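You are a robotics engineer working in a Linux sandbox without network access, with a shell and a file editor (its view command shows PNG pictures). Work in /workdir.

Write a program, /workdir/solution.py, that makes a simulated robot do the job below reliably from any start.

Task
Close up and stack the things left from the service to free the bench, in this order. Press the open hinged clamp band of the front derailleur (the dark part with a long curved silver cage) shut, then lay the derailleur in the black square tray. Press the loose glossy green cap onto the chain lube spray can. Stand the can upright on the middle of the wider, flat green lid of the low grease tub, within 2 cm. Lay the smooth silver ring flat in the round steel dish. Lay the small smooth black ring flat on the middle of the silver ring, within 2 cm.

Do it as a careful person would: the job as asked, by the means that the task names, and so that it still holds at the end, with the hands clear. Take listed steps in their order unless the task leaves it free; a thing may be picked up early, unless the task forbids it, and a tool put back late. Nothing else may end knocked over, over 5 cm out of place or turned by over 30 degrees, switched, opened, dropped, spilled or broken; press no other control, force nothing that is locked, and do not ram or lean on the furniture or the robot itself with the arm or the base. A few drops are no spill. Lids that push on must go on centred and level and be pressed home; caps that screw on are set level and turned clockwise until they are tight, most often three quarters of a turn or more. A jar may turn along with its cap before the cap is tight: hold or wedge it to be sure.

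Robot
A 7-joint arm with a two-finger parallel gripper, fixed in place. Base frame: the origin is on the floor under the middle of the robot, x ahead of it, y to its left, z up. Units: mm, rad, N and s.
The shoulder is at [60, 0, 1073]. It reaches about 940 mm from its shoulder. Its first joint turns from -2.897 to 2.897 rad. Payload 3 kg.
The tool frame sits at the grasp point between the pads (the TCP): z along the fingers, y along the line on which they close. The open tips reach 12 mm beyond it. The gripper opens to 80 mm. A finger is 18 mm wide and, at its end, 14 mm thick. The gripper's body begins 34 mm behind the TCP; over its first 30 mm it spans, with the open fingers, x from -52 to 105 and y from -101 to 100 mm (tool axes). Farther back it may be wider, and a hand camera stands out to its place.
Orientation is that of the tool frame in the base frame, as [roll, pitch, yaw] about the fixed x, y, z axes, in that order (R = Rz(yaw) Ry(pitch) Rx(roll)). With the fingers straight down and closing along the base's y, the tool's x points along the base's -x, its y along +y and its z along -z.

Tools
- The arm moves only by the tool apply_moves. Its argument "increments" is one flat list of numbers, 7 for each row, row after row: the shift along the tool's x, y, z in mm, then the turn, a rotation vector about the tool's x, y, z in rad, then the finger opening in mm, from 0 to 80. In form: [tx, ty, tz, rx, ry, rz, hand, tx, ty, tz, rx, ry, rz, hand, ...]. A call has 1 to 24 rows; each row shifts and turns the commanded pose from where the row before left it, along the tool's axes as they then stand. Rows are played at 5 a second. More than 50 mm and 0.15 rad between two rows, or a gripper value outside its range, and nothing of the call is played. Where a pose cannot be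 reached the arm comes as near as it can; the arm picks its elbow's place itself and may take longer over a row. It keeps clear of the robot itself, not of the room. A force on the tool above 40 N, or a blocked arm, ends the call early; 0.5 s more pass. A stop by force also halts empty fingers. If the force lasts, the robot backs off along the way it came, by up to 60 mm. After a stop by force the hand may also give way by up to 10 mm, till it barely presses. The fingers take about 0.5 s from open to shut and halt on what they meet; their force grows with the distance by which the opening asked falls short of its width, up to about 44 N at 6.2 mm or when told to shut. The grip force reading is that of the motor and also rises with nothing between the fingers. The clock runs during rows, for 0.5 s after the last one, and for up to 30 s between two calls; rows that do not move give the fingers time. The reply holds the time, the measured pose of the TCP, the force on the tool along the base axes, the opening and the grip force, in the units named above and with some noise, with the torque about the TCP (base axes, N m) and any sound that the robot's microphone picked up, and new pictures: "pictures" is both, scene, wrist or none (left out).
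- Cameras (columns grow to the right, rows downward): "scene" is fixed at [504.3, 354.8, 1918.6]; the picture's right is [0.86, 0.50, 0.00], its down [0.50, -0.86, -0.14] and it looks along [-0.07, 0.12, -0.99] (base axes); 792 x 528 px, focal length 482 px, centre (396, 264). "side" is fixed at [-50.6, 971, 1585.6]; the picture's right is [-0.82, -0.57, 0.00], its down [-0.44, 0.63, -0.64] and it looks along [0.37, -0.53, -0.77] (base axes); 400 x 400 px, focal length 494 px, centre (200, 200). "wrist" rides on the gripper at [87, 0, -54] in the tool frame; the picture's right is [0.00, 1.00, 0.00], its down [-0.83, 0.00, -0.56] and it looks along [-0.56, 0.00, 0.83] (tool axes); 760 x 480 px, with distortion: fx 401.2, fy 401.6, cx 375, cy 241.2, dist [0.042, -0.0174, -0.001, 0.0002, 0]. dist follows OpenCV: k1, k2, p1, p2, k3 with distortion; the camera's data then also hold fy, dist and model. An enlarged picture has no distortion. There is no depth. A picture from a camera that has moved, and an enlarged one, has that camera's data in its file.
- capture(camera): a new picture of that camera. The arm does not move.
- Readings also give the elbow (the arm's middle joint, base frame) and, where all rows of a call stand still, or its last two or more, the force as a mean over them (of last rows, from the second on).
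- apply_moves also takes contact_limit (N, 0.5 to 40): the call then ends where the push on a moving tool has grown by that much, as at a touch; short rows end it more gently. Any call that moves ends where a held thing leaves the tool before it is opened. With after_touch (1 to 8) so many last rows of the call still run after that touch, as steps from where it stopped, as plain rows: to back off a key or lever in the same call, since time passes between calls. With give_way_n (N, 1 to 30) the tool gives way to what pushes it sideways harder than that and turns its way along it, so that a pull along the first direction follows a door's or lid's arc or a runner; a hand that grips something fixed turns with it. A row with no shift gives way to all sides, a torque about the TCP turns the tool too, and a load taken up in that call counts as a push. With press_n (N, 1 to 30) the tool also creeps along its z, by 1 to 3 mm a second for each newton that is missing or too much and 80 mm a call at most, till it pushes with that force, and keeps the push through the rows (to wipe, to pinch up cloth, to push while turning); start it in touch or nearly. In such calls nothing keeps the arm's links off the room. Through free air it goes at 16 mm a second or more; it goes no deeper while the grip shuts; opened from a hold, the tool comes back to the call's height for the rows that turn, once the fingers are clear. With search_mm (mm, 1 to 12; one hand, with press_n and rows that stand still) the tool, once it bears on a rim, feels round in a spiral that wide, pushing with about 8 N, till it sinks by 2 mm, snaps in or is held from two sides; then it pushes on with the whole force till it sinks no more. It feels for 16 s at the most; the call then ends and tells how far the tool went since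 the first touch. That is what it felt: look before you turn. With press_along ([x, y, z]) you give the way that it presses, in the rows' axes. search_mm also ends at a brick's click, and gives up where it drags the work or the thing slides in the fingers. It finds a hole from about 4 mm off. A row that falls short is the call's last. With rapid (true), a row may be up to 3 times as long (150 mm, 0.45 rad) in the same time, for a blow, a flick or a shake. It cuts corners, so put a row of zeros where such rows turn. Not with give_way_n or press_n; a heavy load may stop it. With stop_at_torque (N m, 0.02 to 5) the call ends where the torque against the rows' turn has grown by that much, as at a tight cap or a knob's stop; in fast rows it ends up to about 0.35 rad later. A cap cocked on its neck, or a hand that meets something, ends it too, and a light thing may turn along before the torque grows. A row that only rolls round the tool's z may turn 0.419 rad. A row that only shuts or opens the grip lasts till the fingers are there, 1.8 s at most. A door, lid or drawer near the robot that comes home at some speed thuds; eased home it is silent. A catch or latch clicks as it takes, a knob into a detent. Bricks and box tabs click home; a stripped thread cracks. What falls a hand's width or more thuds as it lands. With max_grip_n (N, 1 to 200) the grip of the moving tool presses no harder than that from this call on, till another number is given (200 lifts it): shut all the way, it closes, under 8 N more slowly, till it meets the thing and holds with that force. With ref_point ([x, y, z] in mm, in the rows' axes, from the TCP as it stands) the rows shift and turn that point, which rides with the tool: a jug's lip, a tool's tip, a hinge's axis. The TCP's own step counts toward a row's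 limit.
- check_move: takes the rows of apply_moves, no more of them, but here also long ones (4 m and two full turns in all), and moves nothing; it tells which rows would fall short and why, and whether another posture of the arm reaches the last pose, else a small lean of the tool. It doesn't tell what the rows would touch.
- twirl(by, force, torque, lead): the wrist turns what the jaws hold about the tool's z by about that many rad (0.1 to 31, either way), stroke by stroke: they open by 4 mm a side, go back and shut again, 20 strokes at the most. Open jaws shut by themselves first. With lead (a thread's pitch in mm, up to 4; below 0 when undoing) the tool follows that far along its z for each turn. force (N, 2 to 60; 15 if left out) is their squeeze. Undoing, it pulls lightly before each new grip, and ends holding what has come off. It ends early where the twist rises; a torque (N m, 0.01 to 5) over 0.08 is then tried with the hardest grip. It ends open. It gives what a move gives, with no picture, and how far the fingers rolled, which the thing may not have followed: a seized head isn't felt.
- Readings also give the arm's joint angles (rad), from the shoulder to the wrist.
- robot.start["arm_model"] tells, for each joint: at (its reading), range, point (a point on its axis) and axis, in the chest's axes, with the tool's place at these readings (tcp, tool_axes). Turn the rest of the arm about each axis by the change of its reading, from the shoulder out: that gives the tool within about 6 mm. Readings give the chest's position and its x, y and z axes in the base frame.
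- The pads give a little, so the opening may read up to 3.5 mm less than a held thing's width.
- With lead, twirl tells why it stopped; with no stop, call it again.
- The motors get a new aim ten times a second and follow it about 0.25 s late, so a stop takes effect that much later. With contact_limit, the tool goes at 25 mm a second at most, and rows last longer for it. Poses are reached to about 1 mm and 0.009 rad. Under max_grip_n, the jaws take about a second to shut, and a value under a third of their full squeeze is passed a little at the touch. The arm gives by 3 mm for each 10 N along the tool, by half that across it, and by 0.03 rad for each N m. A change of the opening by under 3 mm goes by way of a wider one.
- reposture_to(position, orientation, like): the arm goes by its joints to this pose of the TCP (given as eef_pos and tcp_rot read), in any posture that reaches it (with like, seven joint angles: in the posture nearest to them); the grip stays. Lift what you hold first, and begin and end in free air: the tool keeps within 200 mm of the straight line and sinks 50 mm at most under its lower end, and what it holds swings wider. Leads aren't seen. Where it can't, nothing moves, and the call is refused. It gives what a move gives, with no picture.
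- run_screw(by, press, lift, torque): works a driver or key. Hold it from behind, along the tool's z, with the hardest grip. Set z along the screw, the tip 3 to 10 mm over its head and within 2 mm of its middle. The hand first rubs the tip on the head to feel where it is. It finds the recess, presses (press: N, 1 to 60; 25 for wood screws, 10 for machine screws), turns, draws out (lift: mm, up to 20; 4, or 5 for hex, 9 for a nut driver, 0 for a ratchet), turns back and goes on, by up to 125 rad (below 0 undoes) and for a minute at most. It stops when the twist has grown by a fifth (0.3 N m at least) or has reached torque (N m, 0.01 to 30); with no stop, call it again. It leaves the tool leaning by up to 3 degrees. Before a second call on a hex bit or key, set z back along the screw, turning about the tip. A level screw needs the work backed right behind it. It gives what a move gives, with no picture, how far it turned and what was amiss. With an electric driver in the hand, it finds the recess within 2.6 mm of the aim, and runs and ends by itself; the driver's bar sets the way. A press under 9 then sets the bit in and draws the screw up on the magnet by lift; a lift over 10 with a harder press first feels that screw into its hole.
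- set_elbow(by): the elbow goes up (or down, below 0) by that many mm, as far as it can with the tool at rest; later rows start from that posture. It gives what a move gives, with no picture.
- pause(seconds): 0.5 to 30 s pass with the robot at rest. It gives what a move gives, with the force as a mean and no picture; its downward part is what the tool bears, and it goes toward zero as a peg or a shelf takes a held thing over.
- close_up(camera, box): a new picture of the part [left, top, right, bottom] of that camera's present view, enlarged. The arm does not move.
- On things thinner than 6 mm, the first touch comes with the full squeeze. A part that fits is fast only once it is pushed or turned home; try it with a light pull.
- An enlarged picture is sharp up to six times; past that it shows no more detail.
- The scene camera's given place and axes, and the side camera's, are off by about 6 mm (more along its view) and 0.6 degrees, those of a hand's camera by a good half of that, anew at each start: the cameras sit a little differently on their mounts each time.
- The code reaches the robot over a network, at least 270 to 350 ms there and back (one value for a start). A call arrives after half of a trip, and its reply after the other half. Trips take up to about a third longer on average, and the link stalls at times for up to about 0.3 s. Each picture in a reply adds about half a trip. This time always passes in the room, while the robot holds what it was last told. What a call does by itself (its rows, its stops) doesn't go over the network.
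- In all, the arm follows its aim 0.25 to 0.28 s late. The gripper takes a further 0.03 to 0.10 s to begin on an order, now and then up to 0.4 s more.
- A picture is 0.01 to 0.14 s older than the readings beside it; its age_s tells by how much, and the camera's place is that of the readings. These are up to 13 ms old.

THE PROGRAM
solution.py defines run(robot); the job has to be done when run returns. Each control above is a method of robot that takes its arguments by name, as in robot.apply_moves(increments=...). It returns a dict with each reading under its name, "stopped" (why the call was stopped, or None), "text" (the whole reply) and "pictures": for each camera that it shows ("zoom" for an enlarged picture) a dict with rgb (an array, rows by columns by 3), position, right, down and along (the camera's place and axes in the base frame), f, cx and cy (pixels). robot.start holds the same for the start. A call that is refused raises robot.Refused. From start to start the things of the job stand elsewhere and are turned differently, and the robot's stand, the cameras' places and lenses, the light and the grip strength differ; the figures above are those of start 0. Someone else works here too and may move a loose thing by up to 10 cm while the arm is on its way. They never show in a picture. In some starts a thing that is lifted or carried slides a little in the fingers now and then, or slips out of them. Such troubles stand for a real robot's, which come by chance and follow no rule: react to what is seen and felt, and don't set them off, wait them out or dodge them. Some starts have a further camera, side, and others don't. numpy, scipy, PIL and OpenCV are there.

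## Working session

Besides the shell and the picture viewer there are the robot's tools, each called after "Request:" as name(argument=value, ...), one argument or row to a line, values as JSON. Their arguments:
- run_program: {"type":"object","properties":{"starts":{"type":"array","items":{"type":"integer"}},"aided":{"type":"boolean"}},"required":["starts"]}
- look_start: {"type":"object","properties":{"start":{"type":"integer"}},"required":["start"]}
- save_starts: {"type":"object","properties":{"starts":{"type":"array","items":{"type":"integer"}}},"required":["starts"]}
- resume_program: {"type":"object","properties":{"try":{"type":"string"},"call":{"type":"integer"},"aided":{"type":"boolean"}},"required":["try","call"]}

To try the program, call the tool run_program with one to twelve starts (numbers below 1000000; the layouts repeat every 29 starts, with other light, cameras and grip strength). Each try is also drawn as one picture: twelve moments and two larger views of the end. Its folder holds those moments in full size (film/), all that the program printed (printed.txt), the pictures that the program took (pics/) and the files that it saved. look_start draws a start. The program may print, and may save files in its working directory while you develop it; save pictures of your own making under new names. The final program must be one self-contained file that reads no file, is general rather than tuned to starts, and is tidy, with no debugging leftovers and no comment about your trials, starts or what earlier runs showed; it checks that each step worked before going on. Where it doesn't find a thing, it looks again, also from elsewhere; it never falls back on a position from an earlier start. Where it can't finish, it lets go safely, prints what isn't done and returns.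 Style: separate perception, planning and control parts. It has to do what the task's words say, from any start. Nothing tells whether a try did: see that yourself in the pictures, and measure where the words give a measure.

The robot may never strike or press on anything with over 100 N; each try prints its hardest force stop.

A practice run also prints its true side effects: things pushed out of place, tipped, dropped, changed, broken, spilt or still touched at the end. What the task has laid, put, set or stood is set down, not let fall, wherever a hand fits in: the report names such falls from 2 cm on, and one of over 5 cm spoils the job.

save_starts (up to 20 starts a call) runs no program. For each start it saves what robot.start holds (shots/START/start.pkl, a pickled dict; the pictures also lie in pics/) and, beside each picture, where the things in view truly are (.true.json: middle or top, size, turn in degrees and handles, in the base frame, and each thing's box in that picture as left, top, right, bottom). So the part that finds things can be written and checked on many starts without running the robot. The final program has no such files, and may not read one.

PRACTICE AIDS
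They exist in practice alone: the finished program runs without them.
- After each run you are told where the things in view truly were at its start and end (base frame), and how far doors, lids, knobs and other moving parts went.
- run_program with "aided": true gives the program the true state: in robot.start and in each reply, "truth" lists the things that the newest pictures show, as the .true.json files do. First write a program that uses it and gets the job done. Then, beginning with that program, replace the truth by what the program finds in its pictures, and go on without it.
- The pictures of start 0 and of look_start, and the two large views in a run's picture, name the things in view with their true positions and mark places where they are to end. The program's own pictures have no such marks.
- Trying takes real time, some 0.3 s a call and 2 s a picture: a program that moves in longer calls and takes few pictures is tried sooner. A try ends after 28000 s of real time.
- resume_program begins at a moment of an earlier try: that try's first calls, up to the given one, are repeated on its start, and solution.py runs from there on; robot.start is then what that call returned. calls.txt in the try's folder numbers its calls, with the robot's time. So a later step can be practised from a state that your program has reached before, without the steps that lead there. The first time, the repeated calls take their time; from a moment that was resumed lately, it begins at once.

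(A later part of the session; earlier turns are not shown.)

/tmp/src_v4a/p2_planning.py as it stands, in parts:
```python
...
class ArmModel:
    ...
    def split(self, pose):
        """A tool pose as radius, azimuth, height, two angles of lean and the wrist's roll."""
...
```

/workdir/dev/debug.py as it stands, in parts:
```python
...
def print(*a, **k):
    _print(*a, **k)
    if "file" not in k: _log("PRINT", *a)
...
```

Request:
run_program(
  starts=[20,21,22,23,24,25,26,27,28],
  aided=true,
)

```text
start 20: the program ran to its end; ended at 495 s after 207 calls; force stops 0; side effects: none; picture: runs/060_start20/film.png
truly, at the start (base frame, mm): derailleur clamp band middle [549.0, 399.0, 798.0], turned to 100.0 degrees (shut 0.0, open 100.0); front derailleur middle [581.0, 430.0, 778.0], turned -8.0 degrees; gear tray top [739.0, 325.0, 763.0], turned -41.0 degrees; chain lube can middle [49.0, 690.0, 841.0], turned 146.0 degrees; grease tub lid middle [237.0, 746.0, 802.0], turned -45.0 degrees; headset cup middle [481.0, 542.0, 766.0], turned 149.0 degrees; parts dish top [357.0, 599.0, 774.0], turned 34.0 degrees; headset spacer middle [407.0, 374.0, 765.0], turned 54.0 degrees; lid middle [155.0, 636.0, 783.0], turned -45.0 degrees; steel parts dish middle [357.0, 599.0, 781.0], turned 34.0 degrees; grease tub middle [237.0, 746.0, 782.0], turned -45.0 degrees
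truly, at the end (base frame, mm): derailleur clamp band middle [723.0, 334.0, 790.0], turned to -0.0 degrees (shut 0.0, open 100.0); front derailleur middle [748.0, 343.0, 782.0], turned 19.0 degrees; gear tray top [739.0, 325.0, 763.0], turned -41.0 degrees; chain lube can middle [238.0, 746.0, 890.0], turned 130.0 degrees; grease tub lid middle [237.0, 746.0, 802.0], turned -45.0 degrees; headset cup middle [358.0, 600.0, 780.0], turned 149.0 degrees; parts dish top [357.0, 599.0, 774.0], turned 34.0 degrees; headset spacer middle [357.0, 600.0, 791.0], turned 70.0 degrees; lid middle [238.0, 746.0, 962.0], turned -45.0 degrees; grease tub middle [237.0, 746.0, 782.0], turned -45.0 degrees; steel parts dish middle [357.0, 599.0, 781.0], turned 34.0 degrees; tyre lever middle [343.0, 856.0, 764.0], turned 39.0 degrees; tyre lever middle [321.0, 886.0, 764.0], turned 46.0 degrees; tyre lever middle [300.0, 916.0, 764.0], turned 53.0 degrees; left pedal middle [459.0, 714.0, 772.0], turned -33.0 degrees; bell lever middle [218.0, 950.0, 777.0], turned to -0.0 degrees (shut 0.0, open 20.0)
truly, parts that move: derailleur clamp band turns from 0 (shut) to 100 (open) degrees: 100 at the start, -0 to 100 on the way, -0 at the end; derailleur cage slides from 0 (shut) to 12 (open) mm: -0 at the start, -0 to -0 on the way, -0 at the end; derailleur cable arm turns from 0 (shut) to 25 (open) degrees: -0 at the start, -0 to -0 on the way, -0 at the end; left pedal spindle turns from 0 (shut) to 360 (open) degrees: -0 at the start, -0 to -0 on the way, -0 at the end; bell lever turns from 0 (shut) to 20 (open) degrees: -0 at the start, -0 to -0 on the way, -0 at the end; kickstand foot slides from 0 (shut) to 40 (open) mm: 0 at the start, 0 to 0 on the way, 0 at the end; kickstand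 lock collar turns from 0 (shut) to 180 (open) degrees: -0 at the start, -0 to -0 on the way, -0 at the end; right pedal spindle turns from 0 (shut) to 360 (open) degrees: -0 at the start, -0 to -0 on the way, -0 at the end
All steps are done.

start 21: the program ran to its end; ended at 527 s after 220 calls; force stops 0; side effects: none; picture: runs/060_start21/film.png
truly, at the start (base frame, mm): derailleur clamp band middle [636.0, 207.0, 798.0], turned to 100.0 degrees (shut 0.0, open 100.0); front derailleur middle [679.0, 216.0, 778.0], turned -40.0 degrees; gear tray top [857.0, 174.0, 763.0], turned 125.0 degrees; chain lube can middle [108.0, 746.0, 841.0], turned 31.0 degrees; grease tub lid middle [343.0, 569.0, 802.0], turned -45.0 degrees; headset cup middle [550.0, 337.0, 766.0], turned -132.0 degrees; parts dish top [392.0, 392.0, 774.0], turned -141.0 degrees; headset spacer middle [580.0, 146.0, 765.0], turned 4.0 degrees; derailleur cage middle [695.0, 183.0, 802.0], slid to -0.0 (shut 0.0, open 12.0)
truly, at the end (base frame, mm): derailleur clamp band middle [814.0, 174.0, 790.0], turned to -0.0 degrees (shut 0.0, open 100.0); front derailleur middle [841.0, 172.0, 782.0], turned -5.0 degrees; gear tray top [857.0, 174.0, 763.0], turned 125.0 degrees; chain lube can middle [343.0, 570.0, 890.0], turned 1.0 degrees; grease tub lid middle [343.0, 569.0, 802.0], turned -45.0 degrees; headset cup middle [392.0, 392.0, 780.0], turned -131.0 degrees; parts dish top [392.0, 392.0, 774.0], turned -140.0 degrees; headset spacer middle [393.0, 392.0, 791.0], turned 34.0 degrees; lid middle [343.0, 570.0, 962.0], turned -61.0 degrees; grease tub middle [343.0, 569.0, 782.0], turned -45.0 degrees; steel parts dish middle [392.0, 392.0, 781.0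], turned -140.0 degrees; tyre lever middle [450.0, 679.0, 764.0], turned 39.0 degrees; tyre lever middle [428.0, 709.0, 764.0], turned 46.0 degrees; bell lever middle [324.0, 773.0, 777.0], turned to -0.0 degrees (shut 0.0, open 20.0); tyre lever middle [406.0, 739.0, 764.0], turned 53.0 degrees; left pedal middle [566.0, 537.0, 772.0], turned -33.0 degrees
truly, parts that move: derailleur clamp band turns from 0 (shut) to 100 (open) degrees: 100 at the start, -0 to 100 on the way, -0 at the end; derailleur cage slides from 0 (shut) to 12 (open) mm: -0 at the start, -0 to -0 on the way, -0 at the end; derailleur cable arm turns from 0 (shut) to 25 (open) degrees: -0 at the start, -0 to -0 on the way, -0 at the end; left pedal spindle turns from 0 (shut) to 360 (open) degrees: -0 at the start, -0 to -0 on the way, -0 at the end; bell lever turns from 0 (shut) to 20 (open) degrees: -0 at the start, -0 to -0 on the way, -0 at the end; lamp key slides from 0 (shut) to 2 (open) mm: -0 at the start, -0 to -0 on the way, -0 at the end; kickstand foot slides from 0 (shut) to 40 (open) mm: 0 at the start, 0 to 0 on the way, 0 at the end; right pedal spindle turns from 0 (shut) to 360 (open) degrees: -0 at the start, -0 to -0 on the way, -0 at the end
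All steps are done.

start 22: the program ran to its end; ended at 500 s after 204 calls; force stops 0; side effects: none; picture: runs/060_start22/film.png
truly, at the start (base frame, mm): derailleur clamp band middle [686.0, -60.0, 798.0], turned to 100.0 degrees (shut 0.0, open 100.0); front derailleur middle [727.0, -77.0, 778.0], turned -74.0 degrees; gear tray top [765.0, -307.0, 763.0], turned -116.0 degrees; chain lube can middle [544.0, 648.0, 841.0], turned 155.0 degrees; grease tub lid middle [695.0, 360.0, 802.0], turned -90.0 degrees; headset cup middle [548.0, -53.0, 766.0], turned 136.0 degrees; parts dish top [653.0, 157.0, 774.0], turned -86.0 degrees; headset spacer middle [521.0, 109.0, 765.0], turned -127.0 degrees; derailleur cage middle [723.0, -113.0, 802.0], slid to -0.0 (shut 0.0, open 12.0); steel parts dish middle [653.0, 157.0, 781.0], turned -86.0 degrees; jockey wheel middle [724.0, -240.0, 767.0], turned -16.0 degrees; derailleur cable arm middle [815.0, -85.0, 798.0], turned to -0.0 degrees (shut 0.0, open 25.0); jockey wheel middle [699.0, -306.0, 767.0], turned 4.0 degrees
truly, at the end (base frame, mm): derailleur clamp band middle [765.0, -292.0, 790.0], turned to -0.0 degrees (shut 0.0, open 100.0); front derailleur middle [780.0, -315.0, 782.0], turned -56.0 degrees; gear tray top [765.0, -307.0, 763.0], turned -116.0 degrees; chain lube can middle [697.0, 360.0, 890.0], turned 125.0 degrees; grease tub lid middle [695.0, 360.0, 802.0], turned -90.0 degrees; headset cup middle [653.0, 156.0, 780.0], turned 151.0 degrees; parts dish top [653.0, 157.0, 774.0], turned -86.0 degrees; headset spacer middle [655.0, 157.0, 791.0], turned -126.0 degrees; lid middle [697.0, 360.0, 962.0], turned -60.0 degrees; grease tub middle [695.0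, 360.0, 782.0], turned -90.0 degrees; tyre lever middle [848.0, 362.0, 764.0], turned -6.0 degrees; tyre lever middle [854.0, 398.0, 764.0], turned 1.0 degrees; steel parts dish middle [653.0, 157.0, 781.0], turned -86.0 degrees; bell lever middle [826.0, 517.0, 777.0], turned to -0.0 degrees (shut 0.0, open 20.0); tyre lever middle [860.0, 435.0, 764.0], turned 8.0 degrees; bicycle bell middle [874.0, 535.0, 782.0], turned -70.0 degrees
truly, parts that move: derailleur clamp band turns from 0 (shut) to 100 (open) degrees: 100 at the start, -0 to 100 on the way, -0 at the end; derailleur cage slides from 0 (shut) to 12 (open) mm: -0 at the start, -0 to -0 on the way, -0 at the end; derailleur cable arm turns from 0 (shut) to 25 (open) degrees: -0 at the start, -0 to -0 on the way, -0 at the end; left pedal spindle turns from 0 (shut) to 360 (open) degrees: -0 at the start, -0 to -0 on the way, -0 at the end; bell lever turns from 0 (shut) to 20 (open) degrees: -0 at the start, -0 to -0 on the way, -0 at the end; lamp key slides from 0 (shut) to 2 (open) mm: -0 at the start, -0 to -0 on the way, -0 at the end; kickstand foot slides from 0 (shut) to 40 (open) mm: 0 at the start, 0 to 0 on the way, 0 at the end; kickstand lock collar turns from 0 (shut) to 180 (open) degrees: -0 at the start, -0 to -0 on the way, -0 at the end
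All steps are done.

start 23: the program ran to its end; ended at 550 s after 227 calls; force stops 0; side effects: none; picture: runs/060_start23/film.png
truly, at the start (base frame, mm): derailleur clamp band middle [601.0, -84.0, 798.0], turned to 100.0 degrees (shut 0.0, open 100.0); front derailleur middle [631.0, -115.0, 778.0], turned -98.0 degrees; gear tray top [758.0, -302.0, 763.0], turned -89.0 degrees; chain lube can middle [539.0, 701.0, 841.0], turned -20.0 degrees; grease tub lid middle [695.0, 410.0, 802.0], turned -90.0 degrees; headset cup middle [654.0, 20.0, 766.0], turned -100.0 degrees; parts dish top [655.0, 240.0, 774.0], turned -90.0 degrees; headset spacer middle [559.0, 113.0, 765.0], turned -95.0 degrees; lid middle [560.0, 390.0, 783.0], turned -90.0 degrees; steel parts dish middle [655.0, 240.0, 781.0], turned -90.0 degrees
truly, at the end (base frame, mm): derailleur clamp band middle [781.0, -280.0, 790.0], turned to 0.1 degrees (shut 0.0, open 100.0); front derailleur middle [767.0, -304.0, 782.0], turned -120.0 degrees; gear tray top [758.0, -302.0, 763.0], turned -89.0 degrees; chain lube can middle [697.0, 411.0, 890.0], turned -50.0 degrees; grease tub lid middle [695.0, 410.0, 802.0], turned -90.0 degrees; headset cup middle [656.0, 240.0, 780.0], turned -85.0 degrees; parts dish top [655.0, 240.0, 774.0], turned -90.0 degrees; headset spacer middle [655.0, 241.0, 791.0], turned -81.0 degrees; lid middle [697.0, 411.0, 962.0], turned -45.0 degrees; grease tub middle [695.0, 410.0, 782.0], turned -90.0 degrees; steel parts dish middle [655.0, 240.0, 781.0], turned -90.0 degrees; tyre lever middle [848.0, 412.0, 764.0], turned -6.0 degrees; tyre lever middle [854.0, 449.0, 764.0], turned 1.0 degrees; bell lever middle [826.0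, 568.0, 777.0], turned to -0.0 degrees (shut 0.0, open 20.0); tyre lever middle [860.0, 485.0, 764.0], turned 8.0 degrees; bicycle bell middle [874.0, 585.0, 782.0], turned -70.0 degrees
truly, parts that move: derailleur clamp band turns from 0 (shut) to 100 (open) degrees: 100 at the start, -0 to 100 on the way, 0.1 at the end; derailleur cage slides from 0 (shut) to 12 (open) mm: -0 at the start, -0 to -0 on the way, -0 at the end; derailleur cable arm turns from 0 (shut) to 25 (open) degrees: -0 at the start, -0 to -0 on the way, -0 at the end; kickstand foot slides from 0 (shut) to 40 (open) mm: 0 at the start, 0 to 0 on the way, 0 at the end; kickstand lock collar turns from 0 (shut) to 180 (open) degrees: -0 at the start, -0 to -0 on the way, -0 at the end; bell lever turns from 0 (shut) to 20 (open) degrees: -0 at the start, -0 to -0 on the way, -0 at the end; left pedal spindle turns from 0 (shut) to 360 (open) degrees: -0 at the start, -0 to -0 on the way, -0 at the end; lamp key slides from 0 (shut) to 2 (open) mm: -0 at the start, -0 to -0 on the way, -0 at the end
All steps are done.

start 24: the program ran to its end; ended at 510 s after 219 calls; force stops 0; side effects: none; picture: runs/060_start24/film.png
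truly, at the start (base frame, mm): derailleur clamp band middle [593.0, 147.0, 798.0], turned to 100.0 degrees (shut 0.0, open 100.0); front derailleur middle [614.0, 186.0, 778.0], turned 11.0 degrees; gear tray top [835.0, 72.0, 763.0], turned -145.0 degrees; chain lube can middle [123.0, 704.0, 841.0], turned -109.0 degrees; grease tub lid middle [272.0, 499.0, 802.0], turned -45.0 degrees; headset cup middle [474.0, 88.0, 766.0], turned 80.0 degrees; parts dish top [396.0, 355.0, 774.0], turned -139.0 degrees; headset spacer middle [351.0, 176.0, 765.0], turned 128.0 degrees; lid middle [191.0, 389.0, 783.0], turned -45.0 degrees; grease tub middle [272.0, 499.0, 782.0], turned -45.0 degrees; steel parts dish middle [396.0, 355.0, 781.0], turned -139.0 degrees
truly, at the end (base frame, mm): derailleur clamp band middle [816.0, 57.0, 790.0], turned to -0.0 degrees (shut 0.0, open 100.0); front derailleur middle [843.0, 64.0, 782.0], turned 15.0 degrees; gear tray top [835.0, 72.0, 763.0], turned -145.0 degrees; chain lube can middle [274.0, 499.0, 890.0], turned -124.0 degrees; grease tub lid middle [272.0, 499.0, 802.0], turned -45.0 degrees; headset cup middle [395.0, 354.0, 780.0], turned 109.0 degrees; parts dish top [396.0, 355.0, 774.0], turned -139.0 degrees; headset spacer middle [394.0, 354.0, 791.0], turned 143.0 degrees; lid middle [274.0, 499.0, 962.0], turned -46.0 degrees; grease tub middle [272.0, 499.0, 782.0], turned -45.0 degrees; steel parts dish middle [396.0, 355.0, 781.0], turned -139.0 degrees; tyre lever middle [379.0, 608.0, 764.0], turned 39.0 degrees; tyre lever middle [357.0, 638.0, 764.0], turned 46.0 degrees; tyre lever middle [335.0, 668.0, 764.0], turned 53.0 degrees; left pedal middle [495.0, 467.0, 772.0], turned -33.0 degrees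; bell lever middle [253.0, 703.0, 777.0], turned to -0.0 degrees (shut 0.0, open 20.0)
truly, parts that move: derailleur clamp band turns from 0 (shut) to 100 (open) degrees: 100 at the start, -0 to 100 on the way, -0 at the end; derailleur cable arm turns from 0 (shut) to 25 (open) degrees: -0 at the start, -0 to -0 on the way, -0 at the end; derailleur cage slides from 0 (shut) to 12 (open) mm: -0 at the start, -0 to -0 on the way, -0 at the end; left pedal spindle turns from 0 (shut) to 360 (open) degrees: -0 at the start, -0 to -0 on the way, -0 at the end; kickstand foot slides from 0 (shut) to 40 (open) mm: 0 at the start, 0 to 0 on the way, 0 at the end; bell lever turns from 0 (shut) to 20 (open) degrees: -0 at the start, -0 to -0 on the way, -0 at the end; lamp key slides from 0 (shut) to 2 (open) mm: -0 at the start, -0 to -0 on the way, -0 at the end; kickstand lock collar turns from 0 (shut) to 180 (open) degrees: -0 at the start, -0 to -0 on the way, -0 at the end
All steps are done.

start 25: the program ran to its end; ended at 549 s after 210 calls; force stops 0; side effects: none; picture: runs/060_start25/film.png
truly, at the start (base frame, mm): derailleur clamp band middle [718.0, -81.0, 798.0], turned to 100.0 degrees (shut 0.0, open 100.0); front derailleur middle [691.0, -47.0, 778.0], turned 76.0 degrees; gear tray top [791.0, -240.0, 763.0], turned 170.0 degrees; chain lube can middle [662.0, 670.0, 841.0], turned 161.0 degrees; grease tub lid middle [695.0, 460.0, 802.0], turned -90.0 degrees; headset cup middle [510.0, 153.0, 766.0], turned 78.0 degrees; parts dish top [674.0, 294.0, 774.0], turned -21.0 degrees; headset spacer middle [505.0, 71.0, 765.0], turned -1.0 degrees; derailleur cable arm middle [619.0, 4.0, 798.0], turned to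 -0.0 degrees (shut 0.0, open 25.0); derailleur cage middle [713.0, -17.0, 802.0], slid to -0.0 (shut 0.0, open 12.0)
truly, at the end (base frame, mm): derailleur clamp band middle [763.0, -271.0, 790.0], turned to 0.1 degrees (shut 0.0, open 100.0); front derailleur middle [784.0, -253.0, 782.0], turned 40.0 degrees; gear tray top [792.0, -240.0, 763.0], turned 170.0 degrees; chain lube can middle [694.0, 459.0, 890.0], turned 116.0 degrees; grease tub lid middle [695.0, 460.0, 802.0], turned -90.0 degrees; headset cup middle [674.0, 294.0, 780.0], turned 63.0 degrees; parts dish top [674.0, 294.0, 774.0], turned -21.0 degrees; headset spacer middle [675.0, 294.0, 791.0], turned 14.0 degrees; lid middle [694.0, 459.0, 962.0], turned -31.0 degrees; grease tub middle [695.0, 460.0, 782.0], turned -90.0 degrees; steel parts dish middle [674.0, 294.0, 781.0], turned -21.0 degrees; tyre lever middle [848.0, 462.0, 764.0], turned -6.0 degrees; tyre lever middle [854.0, 499.0, 764.0], turned 1.0 degrees; left pedal middle [830.0, 280.0, 772.0], turned -78.0 degrees; tyre lever middle [860.0, 535.0, 764.0], turned 8.0 degrees; bell lever middle [826.0, 618.0, 777.0], turned to -0.0 degrees (shut 0.0, open 20.0)
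truly, parts that move: derailleur clamp band turns from 0 (shut) to 100 (open) degrees: 100 at the start, -0 to 100 on the way, 0.1 at the end; derailleur cable arm turns from 0 (shut) to 25 (open) degrees: -0 at the start, -0 to -0 on the way, -0 at the end; derailleur cage slides from 0 (shut) to 12 (open) mm: -0 at the start, -0 to -0 on the way, -0 at the end; kickstand foot slides from 0 (shut) to 40 (open) mm: 0 at the start, 0 to 0 on the way, 0 at the end; kickstand lock collar turns from 0 (shut) to 180 (open) degrees: -0 at the start, -0 to -0 on the way, -0 at the end; left pedal spindle turns from 0 (shut) to 360 (open) degrees: -0 at the start, -0 to -0 on the way, -0 at the end; bell lever turns from 0 (shut) to 20 (open) degrees: -0 at the start, -0 to -0 on the way, -0 at the end; lamp key slides from 0 (shut) to 2 (open) mm: -0 at the start, -0 to -0 on the way, -0 at the end
All steps are done.

start 26: the program ran to its end; ended at 536 s after 211 calls; force stops 0; side effects: none; picture: runs/060_start26/film.png
truly, at the start (base frame, mm): derailleur clamp band middle [698.0, 3.0, 798.0], turned to 100.0 degrees (shut 0.0, open 100.0); front derailleur middle [686.0, 46.0, 778.0], turned 53.0 degrees; gear tray top [757.0, -248.0, 763.0], turned 97.0 degrees; chain lube can middle [692.0, 608.0, 841.0], turned -125.0 degrees; grease tub lid middle [695.0, 410.0, 802.0], turned -90.0 degrees; headset cup middle [524.0, 136.0, 766.0], turned 113.0 degrees; parts dish top [655.0, 240.0, 774.0], turned -90.0 degrees; headset spacer middle [546.0, -67.0, 765.0], turned 6.0 degrees; derailleur cable arm middle [640.0, 121.0, 798.0], turned to -0.0 degrees (shut 0.0, open 25.0); lid middle [560.0, 390.0, 783.0], turned -90.0 degrees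; steel parts dish middle [655.0, 240.0, 781.0], turned -90.0 degrees; derailleur cage middle [719.0, 64.0, 802.0], slid to -0.0 (shut 0.0, open 12.0)
truly, at the end (base frame, mm): derailleur clamp band middle [730.0, -249.0, 790.0], turned to 0.2 degrees (shut 0.0, open 100.0); front derailleur middle [755.0, -260.0, 782.0], turned -24.0 degrees; gear tray top [757.0, -248.0, 763.0], turned 97.0 degrees; chain lube can middle [695.0, 408.0, 890.0], turned -156.0 degrees; grease tub lid middle [695.0, 410.0, 802.0], turned -90.0 degrees; headset cup middle [654.0, 239.0, 780.0], turned 98.0 degrees; parts dish top [655.0, 240.0, 774.0], turned -90.0 degrees; headset spacer middle [654.0, 239.0, 791.0], turned 36.0 degrees; lid middle [695.0, 408.0, 962.0], turned -31.0 degrees; grease tub middle [695.0, 410.0, 782.0], turned -90.0 degrees; steel parts dish middle [655.0, 240.0, 781.0], turned -90.0 degrees; tyre lever middle [848.0, 412.0, 764.0], turned -6.0 degrees; tyre lever middle [854.0, 448.0, 764.0], turned 1.0 degrees; tyre lever middle [860.0, 485.0, 764.0], turned 8.0 degrees; left pedal middle [830.0, 230.0, 772.0], turned -78.0 degrees; bell lever middle [826.0, 567.0, 777.0], turned to -0.0 degrees (shut 0.0, open 20.0)
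truly, parts that move: derailleur clamp band turns from 0 (shut) to 100 (open) degrees: 100 at the start, -0 to 100 on the way, 0.2 at the end; derailleur cable arm turns from 0 (shut) to 25 (open) degrees: -0 at the start, -0 to -0 on the way, -0 at the end; derailleur cage slides from 0 (shut) to 12 (open) mm: -0 at the start, -0 to -0 on the way, -0 at the end; left pedal spindle turns from 0 (shut) to 360 (open) degrees: -0 at the start, -0 to -0 on the way, -0 at the end; right pedal spindle turns from 0 (shut) to 360 (open) degrees: -0 at the start, -0 to -0 on the way, -0 at the end; bell lever turns from 0 (shut) to 20 (open) degrees: -0 at the start, -0 to -0 on the way, -0 at the end; kickstand foot slides from 0 (shut) to 40 (open) mm: 0 at the start, 0 to 0 on the way, 0 at the end; kickstand lock collar turns from 0 (shut) to 180 (open) degrees: -0 at the start, -0 to -0 on the way, -0 at the end
All steps are done.

start 27: the program ran to its end; ended at 511 s after 210 calls; force stops 0; side effects: none; picture: runs/060_start27/film.png
truly, at the start (base frame, mm): derailleur clamp band middle [557.0, 464.0, 798.0], turned to 100.0 degrees (shut 0.0, open 100.0); front derailleur middle [513.0, 467.0, 778.0], turned 125.0 degrees; gear tray top [730.0, 352.0, 763.0], turned -64.0 degrees; chain lube can middle [75.0, 752.0, 841.0], turned -54.0 degrees; grease tub lid middle [201.0, 781.0, 802.0], turned -45.0 degrees; headset cup middle [416.0, 544.0, 766.0], turned 69.0 degrees; parts dish top [297.0, 649.0, 774.0], turned 133.0 degrees; headset spacer middle [378.0, 432.0, 765.0], turned -124.0 degrees; lid middle [120.0, 672.0, 783.0], turned -45.0 degrees
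truly, at the end (base frame, mm): derailleur clamp band middle [733.0, 339.0, 790.0], turned to 0.3 degrees (shut 0.0, open 100.0); front derailleur middle [730.0, 366.0, 782.0], turned 96.0 degrees; gear tray top [730.0, 352.0, 763.0], turned -64.0 degrees; chain lube can middle [202.0, 783.0, 890.0], turned 6.0 degrees; grease tub lid middle [201.0, 781.0, 802.0], turned -45.0 degrees; headset cup middle [302.0, 644.0, 780.0], turned 90.0 degrees; parts dish top [297.0, 649.0, 774.0], turned 133.0 degrees; headset spacer middle [302.0, 643.0, 791.0], turned -128.0 degrees; lid middle [202.0, 783.0, 962.0], turned 15.0 degrees; grease tub middle [201.0, 781.0, 782.0], turned -45.0 degrees; steel parts dish middle [297.0, 649.0, 781.0], turned 133.0 degrees; left pedal middle [424.0, 750.0, 772.0], turned -33.0 degrees; tyre lever middle [308.0, 891.0, 764.0], turned 39.0 degrees; left pedal spindle middle [471.0, 719.0, 772.0], turned to -0.0 degrees (shut 0.0, open 360.0); tyre lever middle [286.0, 921.0, 764.0], turned 46.0 degrees; tyre lever middle [264.0, 951.0, 764.0], turned 53.0 degrees
truly, parts that move: derailleur clamp band turns from 0 (shut) to 100 (open) degrees: 100 at the start, -0 to 100 on the way, 0.3 at the end; derailleur cable arm turns from 0 (shut) to 25 (open) degrees: -0 at the start, -0 to -0 on the way, -0 at the end; derailleur cage slides from 0 (shut) to 12 (open) mm: -0 at the start, -0 to -0 on the way, -0 at the end; left pedal spindle turns from 0 (shut) to 360 (open) degrees: -0 at the start, -0 to -0 on the way, -0 at the end; bell lever turns from 0 (shut) to 20 (open) degrees: -0 at the start, -0 to -0 on the way, -0 at the end; kickstand foot slides from 0 (shut) to 40 (open) mm: 0 at the start, 0 to 0 on the way, 0 at the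 end; kickstand lock collar turns from 0 (shut) to 180 (open) degrees: -0 at the start, -0 to -0 on the way, -0 at the end
All steps are done.

start 28: the program ran to its end; ended at 545 s after 216 calls; force stops 0; side effects: none; picture: runs/060_start28/film.png
truly, at the start (base frame, mm): derailleur clamp band middle [564.0, -28.0, 798.0], turned to 100.0 degrees (shut 0.0, open 100.0); front derailleur middle [609.0, -28.0, 778.0], turned -52.0 degrees; gear tray top [741.0, -290.0, 763.0], turned 170.0 degrees; chain lube can middle [497.0, 724.0, 841.0], turned -81.0 degrees; grease tub lid middle [645.0, 410.0, 802.0], turned -90.0 degrees; headset cup middle [459.0, 34.0, 766.0], turned 11.0 degrees; parts dish top [549.0, 231.0, 774.0], turned -117.0 degrees; headset spacer middle [551.0, 91.0, 765.0], turned -3.0 degrees; lid middle [510.0, 390.0, 783.0], turned -90.0 degrees; steel parts dish middle [549.0, 231.0, 781.0], turned -117.0 degrees; grease tub middle [645.0, 410.0, 782.0], turned -90.0 degrees
truly, at the end (base frame, mm): derailleur clamp band middle [716.0, -287.0, 790.0], turned to -0.0 degrees (shut 0.0, open 100.0); front derailleur middle [740.0, -301.0, 782.0], turned -31.0 degrees; gear tray top [741.0, -290.0, 763.0], turned 170.0 degrees; chain lube can middle [647.0, 411.0, 890.0], turned -111.0 degrees; grease tub lid middle [645.0, 410.0, 802.0], turned -90.0 degrees; headset cup middle [549.0, 230.0, 780.0], turned 27.0 degrees; parts dish top [549.0, 231.0, 774.0], turned -117.0 degrees; headset spacer middle [548.0, 231.0, 791.0], turned 12.0 degrees; lid middle [647.0, 411.0, 962.0], turned -30.0 degrees; grease tub middle [645.0, 410.0, 782.0], turned -90.0 degrees; steel parts dish middle [549.0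, 231.0, 781.0], turned -117.0 degrees; tyre lever middle [798.0, 412.0, 764.0], turned -6.0 degrees; tyre lever middle [804.0, 448.0, 764.0], turned 1.0 degrees; tyre lever middle [810.0, 485.0, 764.0], turned 8.0 degrees; bell lever middle [776.0, 567.0, 777.0], turned to -0.0 degrees (shut 0.0, open 20.0); left pedal middle [780.0, 230.0, 772.0], turned -78.0 degrees
truly, parts that move: derailleur clamp band turns from 0 (shut) to 100 (open) degrees: 100 at the start, -0 to 100 on the way, -0 at the end; derailleur cage slides from 0 (shut) to 12 (open) mm: -0 at the start, -0 to -0 on the way, -0 at the end; derailleur cable arm turns from 0 (shut) to 25 (open) degrees: -0 at the start, -0 to -0 on the way, -0 at the end; left pedal spindle turns from 0 (shut) to 360 (open) degrees: -0 at the start, -0 to -0 on the way, -0 at the end; bell lever turns from 0 (shut) to 20 (open) degrees: -0 at the start, -0 to -0 on the way, -0 at the end; kickstand foot slides from 0 (shut) to 40 (open) mm: 0 at the start, 0 to 0 on the way, 0 at the end; kickstand lock collar turns from 0 (shut) to 180 (open) degrees: -0 at the start, -0 to -0 on the way, -0 at the end; right pedal spindle turns from 0 (shut) to 360 (open) degrees: -0 at the start, -0 to -0 on the way, -0 at the end
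All steps are done.
```

```bash
cd /workdir && grep -l "left the" runs/05[89]_*/log.txt runs/060_*/log.txt; grep -n "steel dish\|held silver" runs/060_start27/log.txt | cut -c1-200; python - <<'E'
import glob,re,collections
import numpy as np
errs=collections.defaultdict(list)
for f in glob.glob('runs/05[89]_*/log.txt')+glob.glob('runs/060_*/log.txt'):
    for l in open(f):
        m=re.search(r'   seen (.*?) \[.*match ([\d.]+) share ([\d.]+) err \[(.*?) (.*?)\]',l)
        if m: errs[m[1]].append((np.hypot(float(m[4]),float(m[5])),float(m[2]),f.split('/')[1]))
for k,v in errs.items():
    v.sort(reverse=True); print(k,len(v),'med %.1f'%np.median([x[0] for x in v]),[(round(a,1),b,c) for a,b,c in v[:4]], 'minmatch',min(x[1] for x in v))
E
grep -h "NOT seen\|NOT loc" runs/05[89]_*/log.txt runs/060_*/log.txt | cut -c7- | sort | uniq -c; grep -h calibrate runs/05[89]_*/log.txt runs/060_*/log.txt | awk '{print $NF}' | tr '\n' ' '
```

```text
5:   37    leads steel dish [297 652]1.77
44:  173    seen steel dish [297.1 648.9 757.8] yaw 0 tilt 0 match 0.98 share 1.00 err [0.1 -0.1]
202:  444    seen steel dish [295.3 649.4 757.8] yaw 0 tilt 0 match 0.95 share 1.00 err [-1.7 0.4]
231:  480    plan 0.05 the steel dish [690.62 1.22 785.80 -0.01 0.00 -1.13]
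236:  488    held silver ring shift [-6.9 0.1 3.4] turn 0.000 match 0.19 -> 0.31
237:  491    seen steel dish [296.3 650.1 757.8] yaw 0 tilt 0 match 0.86 share 0.78 err [-0.7 1.1]
spray can 87 med 0.9 [(np.float64(4.8), 0.76, '059_start18'), (np.float64(3.8), 0.76, '058_start2'), (np.float64(3.8), 0.79, '060_start25'), (np.float64(3.5), 0.76, '058_start3')] minmatch 0.62
green cap 87 med 0.5 [(np.float64(1.4), 0.93, '058_start5'), (np.float64(1.3), 0.94, '058_start0'), (np.float64(1.1), 0.73, '060_start27'), (np.float64(1.1), 0.95, '059_start14')] minmatch 0.73
grease tub 87 med 0.7 [(np.float64(2.3), 0.96, '058_start2'), (np.float64(1.9), 0.96, '059_start14'), (np.float64(1.8), 0.96, '059_start11'), (np.float64(1.8), 0.96, '058_start8')] minmatch 0.86
steel dish 87 med 0.5 [(np.float64(1.7), 0.95, '060_start27'), (np.float64(1.4), 0.99, '058_start0'), (np.float64(1.3), 0.92, '059_start17'), (np.float64(1.3), 0.86, '060_start27')] minmatch 0.86
silver ring 182 med 0.6 [(np.float64(2.4), 0.93, '060_start27'), (np.float64(1.6), 0.93, '060_start27'), (np.float64(1.6), 0.73, '060_start22'), (np.float64(1.5), 0.9, '059_start19')] minmatch 0.7
black ring 127 med 0.6 [(np.float64(2.2), 0.88, '058_start6'), (np.float64(1.7), 0.91, '058_start4'), (np.float64(1.5), 0.95, '058_start2'), (np.float64(1.5), 0.88, '060_start21')] minmatch 0.8
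black tray 87 med 0.6 [(np.float64(3.4), 0.97, '058_start0'), (np.float64(1.3), 0.89, '060_start23'), (np.float64(1.3), 0.87, '060_start27'), (np.float64(1.3), 0.94, '059_start16')] minmatch 0.8
derailleur 261 med 1.0 [(np.float64(2.5), 0.86, '059_start16'), (np.float64(2.4), 0.87, '059_start16'), (np.float64(2.4), 0.88, '059_start15'), (np.float64(2.4), 0.87, '059_start15')] minmatch 0.67
capped spray can 174 med 0.5 [(np.float64(3.1), 0.85, '060_start27'), (np.float64(3.1), 0.85, '060_start27'), (np.float64(2.0), 0.83, '060_start27'), (np.float64(1.8), 0.73, '060_start27')] minmatch 0.69
      5    NOT seen black ring
      2    NOT seen silver ring
      1    NOT seen spray can
'759.48') '760.43') '758.23') '759.79') '759.63') '760.56') '760.27') '760.66') '760.15') '759.97') '761.04') '760.39') '760.71') '760.15') '760.24') '761.09') '761.38') '759.11') '760.68') '759.87') '760.88') '761.02') '760.42') '760.12') '759.38') '759.90') '759.71') '757.82') '760.27') 
```

```bash
cd /workdir && sed -n 203,245p runs/060_start27/log.txt | cut -c1-220; grep -h "   held " runs/05[89]_*/log.txt runs/060_*/log.txt | awk '{ $1=""; print }' | sort -k2,3 | awk '{print}' | cut -c1-100 | head -130
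```

```text
  446 #147 apply 14  t365 [485.4 587.8 1024.1] F [-0.2 0.0 -0.1] op 79.6 q [0.8 0.6 0.1 1.3 -0.1 1.2 -2.7]  
  446 #148 apply  1  t366 [485.4 587.0 1023.5] F [0.4 -1.7 0.9] op 79.6 q [0.8 0.6 0.1 1.3 -0.1 1.2 -2.7]  
  447 #149 capture wrist eef [485.4 587.0 1023.5]
  453    seen silver ring [415.4 543.8 757.8] yaw 0 tilt 0 match 0.87 share 1.00 err [-0.6 -0.2]
  454    grip silver ring 4 ('[0.0 0.0 14.4]', 'rel 0.00', 'w 44')
  454    plan 0.20 the silver ring [649.80 0.99 772.22 0.00 0.00 -1.36]
  456 #150 apply 15  t372 [415.3 543.3 1022.6] F [-0.2 0.5 -0.6] op 59.6 q [1.0 0.3 -0.0 1.7 0.0 1.1 -1.4]  
  457 #151 apply 13  t376 [415.7 544.3 826.8] F [0.0 0.2 -0.2] op 59.6 q [1.0 0.6 -0.0 1.8 0.0 0.7 -1.4]  
  457       TRUTH-MOVED headset cup [492.0, 510.0, 766.0] 92.0 tilt 0 was [416.0, 544.0, 766.0]
  458 #152 capture wrist eef [415.7 544.3 826.8]
  462    NOT seen silver ring
  465    NOT seen silver ring
  466 #153 apply  8  t381 [415.1 544.5 1022.9] F [0.2 0.1 0.7] op 59.6 q [1.0 0.3 -0.0 1.7 0.0 1.1 -1.4]  
  467 #154 apply  4  t383 [473.9 486.7 1022.5] F [-0.3 -0.5 -0.5] op 59.6 q [0.9 0.3 -0.1 1.8 0.0 1.1 -1.5]  
  468 #155 apply  1  t384 [473.0 487.2 1022.5] F [-0.2 0.1 -0.1] op 59.6 q [0.9 0.3 -0.1 1.8 0.0 1.1 -1.5]  
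  469 #156 capture wrist eef [473.0 487.2 1022.5]
  471    seen silver ring [490.9 510.2 757.8] yaw 0 tilt 0 match 0.93 share 1.00 err [-2.1 1.2]
  471    plan 0.02 the silver ring [667.97 0.87 772.22 0.00 0.00 -1.49]
  471 #157 apply  2  t386 [491.3 510.4 1024.0] F [-0.5 -0.5 1.1] op 59.6 q [0.9 0.4 -0.1 1.6 0.0 1.1 -1.5]  
  473 #158 apply 12  t390 [489.9 511.6 837.7] F [0.1 -0.4 0.0] op 59.6 q [0.9 0.7 -0.1 1.7 0.1 0.7 -1.5]  
  473 #159 apply  3 7.0 t391 [491.3 510.0 827.3] F [0.3 0.3 0.3] op 59.6 q [0.9 0.7 -0.1 1.7 0.1 0.7 -1.5]  
  474 #160 capture wrist eef [491.3 510.0 827.3]
  475    seen silver ring [491.9 509.9 757.8] yaw 0 tilt 0 match 0.90 share 1.00 err [-1.1 0.9]
  476 #161 apply 10 7.0 t395 [492.5 509.2 786.2] F [-0.8 0.4 -0.7] op 59.6 q [0.9 0.8 -0.1 1.7 0.1 0.7 -1.5]  
  477 #162 apply  5 6.0 t397 [492.2 509.3 772.9] F [-0.1 -0.2 -0.4] op 59.6 q [0.9 0.8 -0.1 1.7 0.1 0.7 -1.5]  
  478 #163 apply  3  t399 [492.1 509.4 772.6] F [-0.1 0.0 -0.2] op 43.8 q [0.9 0.8 -0.1 1.7 0.1 0.7 -1.5]  
  479 #164 apply  3  t401 [492.2 509.4 772.6] F [0.8 -0.8 0.2] op 43.1 q [0.9 0.8 -0.1 1.7 0.1 0.7 -1.5]  
  480 #165 apply  6  t403 [491.6 509.0 786.5] F [0.3 -0.8 1.2] op 43.1 q [0.9 0.8 -0.1 1.7 0.1 0.7 -1.5]  | HELD true-tool [0 -0 7] true-belief [1 -0 2] tilt 0/0
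  480    plan 0.05 the steel dish [690.62 1.22 785.80 -0.01 0.00 -1.13]
  482 #166 apply  5  t405 [491.7 509.5 861.6] F [0.5 -0.3 0.8] op 43.1 q [0.9 0.6 -0.1 1.7 0.0 0.8 -1.5]  | HELD true-tool [1 0 7] true-belief [1 -1 2] tilt 0/0
  484 #167 apply 16  t409 [295.7 648.5 860.7] F [-0.5 0.5 0.0] op 43.0 q [1.2 0.7 -0.0 1.6 0.0 0.8 -1.1]  | HELD true-tool [0 0 12] true-belief [1 -1 -3] tilt 0/0
  485 #168 apply  1  t410 [295.8 648.5 860.7] F [-0.2 0.6 -0.1] op 43.0 q [1.2 0.7 -0.0 1.6 0.0 0.8 -1.1]  | HELD true-tool [0 0 12] true-belief [1 -1 -3] tilt 0/0
  486 #169 capture wrist eef [295.8 648.5 860.7]
  488    held silver ring shift [-6.9 0.1 3.4] turn 0.000 match 0.19 -> 0.31
  491    seen steel dish [296.3 650.1 757.8] yaw 0 tilt 0 match 0.86 share 0.78 err [-0.7 1.1]
  492 #170 apply  1  t413 [301.0 645.5 864.4] F [0.7 -0.1 0.4] op 42.9 q [1.2 0.7 -0.0 1.6 0.0 0.8 -1.1]  | HELD true-tool [0 0 12] true-belief [5 -6 -0] tilt 0/0
  495 #171 apply 12 7.0 t416 [301.8 645.7 812.4] F [0.5 -0.3 -0.5] op 42.8 q [1.2 0.8 -0.0 1.6 0.0 0.8 -1.2]  | HELD true-tool [1 0 12] true-belief [5 -6 -0] tilt 0/0
  495 #172 apply  1 7.0 t418 [301.4 644.8 810.9] F [0.8 0.1 -0.2] op 42.8 q [1.2 0.8 -0.0 1.6 0.0 0.8 -1.1]  | HELD true-tool [0 -1 12] true-belief [6 -5 0] tilt 0/0
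  498 #173 apply 24 4.0 t422 [301.4 644.1 792.2] F [0.4 0.4 0.6] op 42.8 q [1.2 0.8 -0.0 1.6 0.0 0.7 -1.1] touch | HELD true-tool [0 -0 12] true-belief [6 -5 0] tilt 0/0
  499 #174 apply  3  t423 [301.4 644.1 792.2] F [-0.4 -0.8 0.1] op 58.3 q [1.2 0.8 -0.0 1.6 0.0 0.7 -1.1]  
  500 #175 apply  6  t425 [301.5 644.1 822.3] F [0.6 -0.1 -0.1] op 58.3 q [1.2 0.7 -0.0 1.6 0.0 0.8 -1.1]  
  500 #176 apply  3  t427 [301.8 645.1 902.6] F [-0.3 -0.4 -0.3] op 58.3 q [1.2 0.6 -0.0 1.6 -0.0 0.9 -1.1]  
  501 #177 capture wrist eef [301.8 645.1 902.6]
 held black ring shift [-0.0 -0.0 0.0] turn 0.000 match 0.96 -> 0.97
 held black ring shift [-0.0 -0.1 0.0] turn 0.000 match 0.91 -> 0.91
 held black ring shift [-0.0 -0.1 0.0] turn 0.000 match 0.92 -> 0.93
 held black ring shift [-0.0 -0.2 -0.0] turn 0.000 match 0.80 -> 0.81
 held black ring shift [-0.0 -0.2 0.0] turn 0.000 match 0.90 -> 0.90
 held black ring shift [-0.0 -0.4 -0.0] turn 0.000 match 0.90 -> 0.89
 held black ring shift [-0.0 -0.4 -0.0] turn 0.000 match 0.91 -> 0.93
 held black ring shift [-0.0 -0.5 0.0] turn 0.000 match 0.85 -> 0.86
 held black ring shift [-0.0 -0.7 -0.0] turn 0.000 match 0.84 -> 0.83
 held black ring shift [-0.0 0.0 0.0] turn 0.000 match 0.89 -> 0.89
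 held black ring shift [-0.0 0.1 0.0] turn 0.000 match 0.86 -> 0.86
 held black ring shift [-0.0 0.1 0.0] turn 0.000 match 0.91 -> 0.91
 held black ring shift [-0.0 0.2 -0.0] turn 0.000 match 0.95 -> 0.93
 held black ring shift [-0.0 0.6 -0.0] turn 0.000 match 0.92 -> 0.92
 held black ring shift [-0.5 -0.1 -0.5] turn 0.000 match 0.83 -> 0.91
 held black ring shift [-1.0 -0.1 3.1] turn 0.000 match 0.39 -> 0.89
 held black ring shift [-2.4 0.4 2.8] turn 0.000 match 0.78 -> 0.89
 held black ring shift [0.0 -0.0 -0.0] turn 0.000 match 0.90 -> 0.90
 held black ring shift [0.0 -0.0 0.0] turn 0.000 match 0.91 -> 0.91
 held black ring shift [0.0 -0.1 0.0] turn 0.000 match 0.89 -> 0.88
 held black ring shift [0.0 -0.3 -0.0] turn 0.000 match 0.86 -> 0.87
 held black ring shift [0.0 -0.5 -0.0] turn 0.000 match 0.92 -> 0.93
 held black ring shift [0.0 -0.6 -0.0] turn 0.000 match 0.89 -> 0.88
 held black ring shift [0.0 0.1 -0.0] turn 0.000 match 0.88 -> 0.88
 held black ring shift [0.0 0.1 0.0] turn 0.000 match 0.93 -> 0.94
 held black ring shift [0.0 0.2 0.0] turn 0.000 match 0.94 -> 0.94
 held black ring shift [0.0 0.4 -0.0] turn 0.000 match 0.96 -> 0.94
 held black ring shift [0.0 0.5 0.0] turn 0.000 match 0.85 -> 0.89
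 held black ring shift [0.0 0.7 -0.0] turn 0.000 match 0.87 -> 0.92
 held black ring shift [0.0 0.7 0.0] turn 0.000 match 0.86 -> 0.85
 held capped spray can shift [-0.0 -0.0 -0.0] turn 0.000 match 0.81 -> 0.80
 held capped spray can shift [-0.0 -0.0 0.0] turn 0.000 match 0.97 -> 0.97
 held capped spray can shift [-0.0 -0.1 -0.0] turn 0.000 match 0.82 -> 0.81
 held capped spray can shift [-0.0 -0.1 -0.0] turn 0.000 match 0.84 -> 0.83
 held capped spray can shift [-0.0 -0.1 0.0] turn 0.000 match 0.84 -> 0.84
 held capped spray can shift [-0.0 -0.6 -0.0] turn 0.000 match 0.86 -> 0.86
 held capped spray can shift [-0.0 0.0 -0.0] turn 0.000 match 0.84 -> 0.84
 held capped spray can shift [-0.0 0.2 0.0] turn 0.000 match 0.72 -> 0.76
 held capped spray can shift [-0.0 0.2 0.0] turn 0.000 match 0.81 -> 0.82
 held capped spray can shift [-0.0 0.2 0.0] turn 0.000 match 0.90 -> 0.90
 held capped spray can shift [-0.0 0.3 -0.0] turn 0.000 match 0.75 -> 0.76
 held capped spray can shift [-0.0 0.5 0.0] turn 0.000 match 0.82 -> 0.88
 held capped spray can shift [-0.0 0.9 0.0] turn 0.000 match 0.85 -> 0.90
 held capped spray can shift [-1.4 0.9 0.8] turn 0.000 match 0.68 -> 0.89
 held capped spray can shift [-2.0 0.0 1.9] turn 0.000 match 0.80 -> 0.88
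 held capped spray can shift [-2.6 0.1 3.5] turn 0.000 match 0.75 -> 0.82
 held capped spray can shift [0.0 -0.0 0.0] turn 0.000 match 0.88 -> 0.88
 held capped spray can shift [0.0 -0.4 -0.0] turn 0.000 match 0.73 -> 0.73
 held capped spray can shift [0.0 -0.4 0.0] turn 0.000 match 0.87 -> 0.88
 held capped spray can shift [0.0 0.0 0.0] turn 0.000 match 0.85 -> 0.85
 held capped spray can shift [0.0 0.1 -0.0] turn 0.000 match 0.82 -> 0.82
 held capped spray can shift [0.0 0.2 -0.0] turn 0.000 match 0.81 -> 0.80
 held capped spray can shift [0.0 0.2 -0.0] turn 0.000 match 0.85 -> 0.86
 held capped spray can shift [0.0 0.4 -0.0] turn 0.000 match 0.79 -> 0.82
 held capped spray can shift [0.0 0.4 -0.0] turn 0.000 match 0.87 -> 0.87
 held capped spray can shift [0.0 1.0 -0.0] turn 0.000 match 0.69 -> 0.84
 held capped spray can shift [0.0 1.0 0.0] turn 0.000 match 0.98 -> 0.98
 held capped spray can shift [0.0 1.1 0.0] turn 0.000 match 0.85 -> 0.92
 held capped spray can shift [0.2 0.4 -1.6] turn 0.000 match 0.81 -> 0.95
 held green cap shift [-0.0 -0.1 0.0] turn 0.000 match 0.95 -> 0.95
 held green cap shift [-0.0 -0.4 -0.0] turn 0.000 match 0.87 -> 0.89
 held green cap shift [-0.0 0.1 -0.0] turn 0.000 match 0.96 -> 0.96
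 held green cap shift [-0.0 0.3 -0.0] turn 0.000 match 0.90 -> 0.92
 held green cap shift [-0.0 0.6 0.0] turn 0.000 match 0.95 -> 0.96
 held green cap shift [-0.3 -0.5 -1.2] turn 0.000 match 0.80 -> 0.97
 held green cap shift [0.0 -0.0 0.0] turn 0.000 match 0.88 -> 0.88
 held green cap shift [0.0 -0.0 0.0] turn 0.000 match 0.93 -> 0.93
 held green cap shift [0.0 -0.1 0.0] turn 0.000 match 0.89 -> 0.89
 held green cap shift [0.0 -0.2 -0.0] turn 0.000 match 0.80 -> 0.81
 held green cap shift [0.0 -0.2 -0.0] turn 0.000 match 0.91 -> 0.91
 held green cap shift [0.0 -0.2 0.0] turn 0.000 match 0.95 -> 0.97
 held green cap shift [0.0 -0.3 -0.0] turn 0.000 match 0.89 -> 0.88
 held green cap shift [0.0 -0.3 -0.0] turn 0.000 match 0.94 -> 0.95
 held green cap shift [0.0 -0.5 -0.0] turn 0.000 match 0.98 -> 0.98
 held green cap shift [0.0 0.0 -0.0] turn 0.000 match 0.83 -> 0.85
 held green cap shift [0.0 0.0 0.0] turn 0.000 match 0.90 -> 0.90
 held green cap shift [0.0 0.0 0.0] turn 0.000 match 0.92 -> 0.92
 held green cap shift [0.0 0.0 0.0] turn 0.000 match 0.92 -> 0.92
 held green cap shift [0.0 0.0 0.0] turn 0.000 match 0.96 -> 0.96
 held green cap shift [0.0 0.1 -0.0] turn 0.000 match 0.88 -> 0.87
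 held green cap shift [0.0 0.1 -0.0] turn 0.000 match 0.89 -> 0.88
 held green cap shift [0.0 0.2 0.0] turn 0.000 match 0.96 -> 0.96
 held green cap shift [0.0 0.4 -0.0] turn 0.000 match 0.75 -> 0.72
 held green cap shift [0.0 0.4 -0.0] turn 0.000 match 0.93 -> 0.95
 held green cap shift [0.0 0.5 -0.0] turn 0.000 match 0.97 -> 0.96
 held green cap shift [0.0 0.6 0.0] turn 0.000 match 0.94 -> 0.97
 held green cap shift [0.0 0.7 -0.0] turn 0.000 match 0.84 -> 0.82
 held green cap shift [0.0 0.7 0.0] turn 0.000 match 0.80 -> 0.75
 held silver ring shift [-0.0 -0.0 0.0] turn 0.000 match 0.82 -> 0.82
 held silver ring shift [-0.0 -0.1 -0.0] turn 0.000 match 0.77 -> 0.77
 held silver ring shift [-0.0 -0.1 -0.0] turn 0.000 match 0.80 -> 0.80
 held silver ring shift [-0.0 -0.1 0.0] turn 0.000 match 0.79 -> 0.79
 held silver ring shift [-0.0 -0.1 0.0] turn 0.000 match 0.80 -> 0.80
 held silver ring shift [-0.0 -0.1 0.0] turn 0.000 match 0.82 -> 0.82
 held silver ring shift [-0.0 -0.2 -0.0] turn 0.000 match 0.75 -> 0.76
 held silver ring shift [-0.0 -0.3 -0.0] turn 0.000 match 0.84 -> 0.84
 held silver ring shift [-0.0 -0.3 -0.0] turn 0.000 match 0.87 -> 0.87
 held silver ring shift [-0.0 -0.4 0.0] turn 0.000 match 0.81 -> 0.80
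 held silver ring shift [-0.0 -0.5 0.0] turn 0.000 match 0.79 -> 0.79
 held silver ring shift [-0.0 0.0 -0.0] turn 0.000 match 0.85 -> 0.85
 held silver ring shift [-0.0 0.1 -0.0] turn 0.000 match 0.87 -> 0.87
 held silver ring shift [-0.0 0.1 0.0] turn 0.000 match 0.78 -> 0.78
 held silver ring shift [-0.0 0.2 -0.0] turn 0.000 match 0.87 -> 0.87
 held silver ring shift [-0.0 0.5 0.0] turn 0.000 match 0.82 -> 0.83
 held silver ring shift [-0.0 0.5 0.0] turn 0.000 match 0.82 -> 0.84
 held silver ring shift [-0.0 0.7 -0.0] turn 0.000 match 0.70 -> 0.73
 held silver ring shift [-1.1 -0.6 -0.2] turn 0.000 match 0.58 -> 0.80
 held silver ring shift [-6.9 0.1 3.4] turn 0.000 match 0.19 -> 0.31
 held silver ring shift [0.0 -0.1 -0.0] turn 0.000 match 0.77 -> 0.78
 held silver ring shift [0.0 -0.1 -0.0] turn 0.000 match 0.77 -> 0.78
 held silver ring shift [0.0 -0.1 -0.0] turn 0.000 match 0.87 -> 0.86
 held silver ring shift [0.0 -0.2 -0.0] turn 0.000 match 0.86 -> 0.85
 held silver ring shift [0.0 0.0 0.0] turn 0.000 match 0.79 -> 0.79
 held silver ring shift [0.0 0.1 -0.0] turn 0.000 match 0.87 -> 0.87
 held silver ring shift [0.0 0.1 -0.0] turn 0.000 match 0.90 -> 0.90
 held silver ring shift [0.0 0.2 -0.0] turn 0.000 match 0.87 -> 0.87
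 held silver ring shift [0.0 0.3 0.0] turn 0.000 match 0.84 -> 0.86
```

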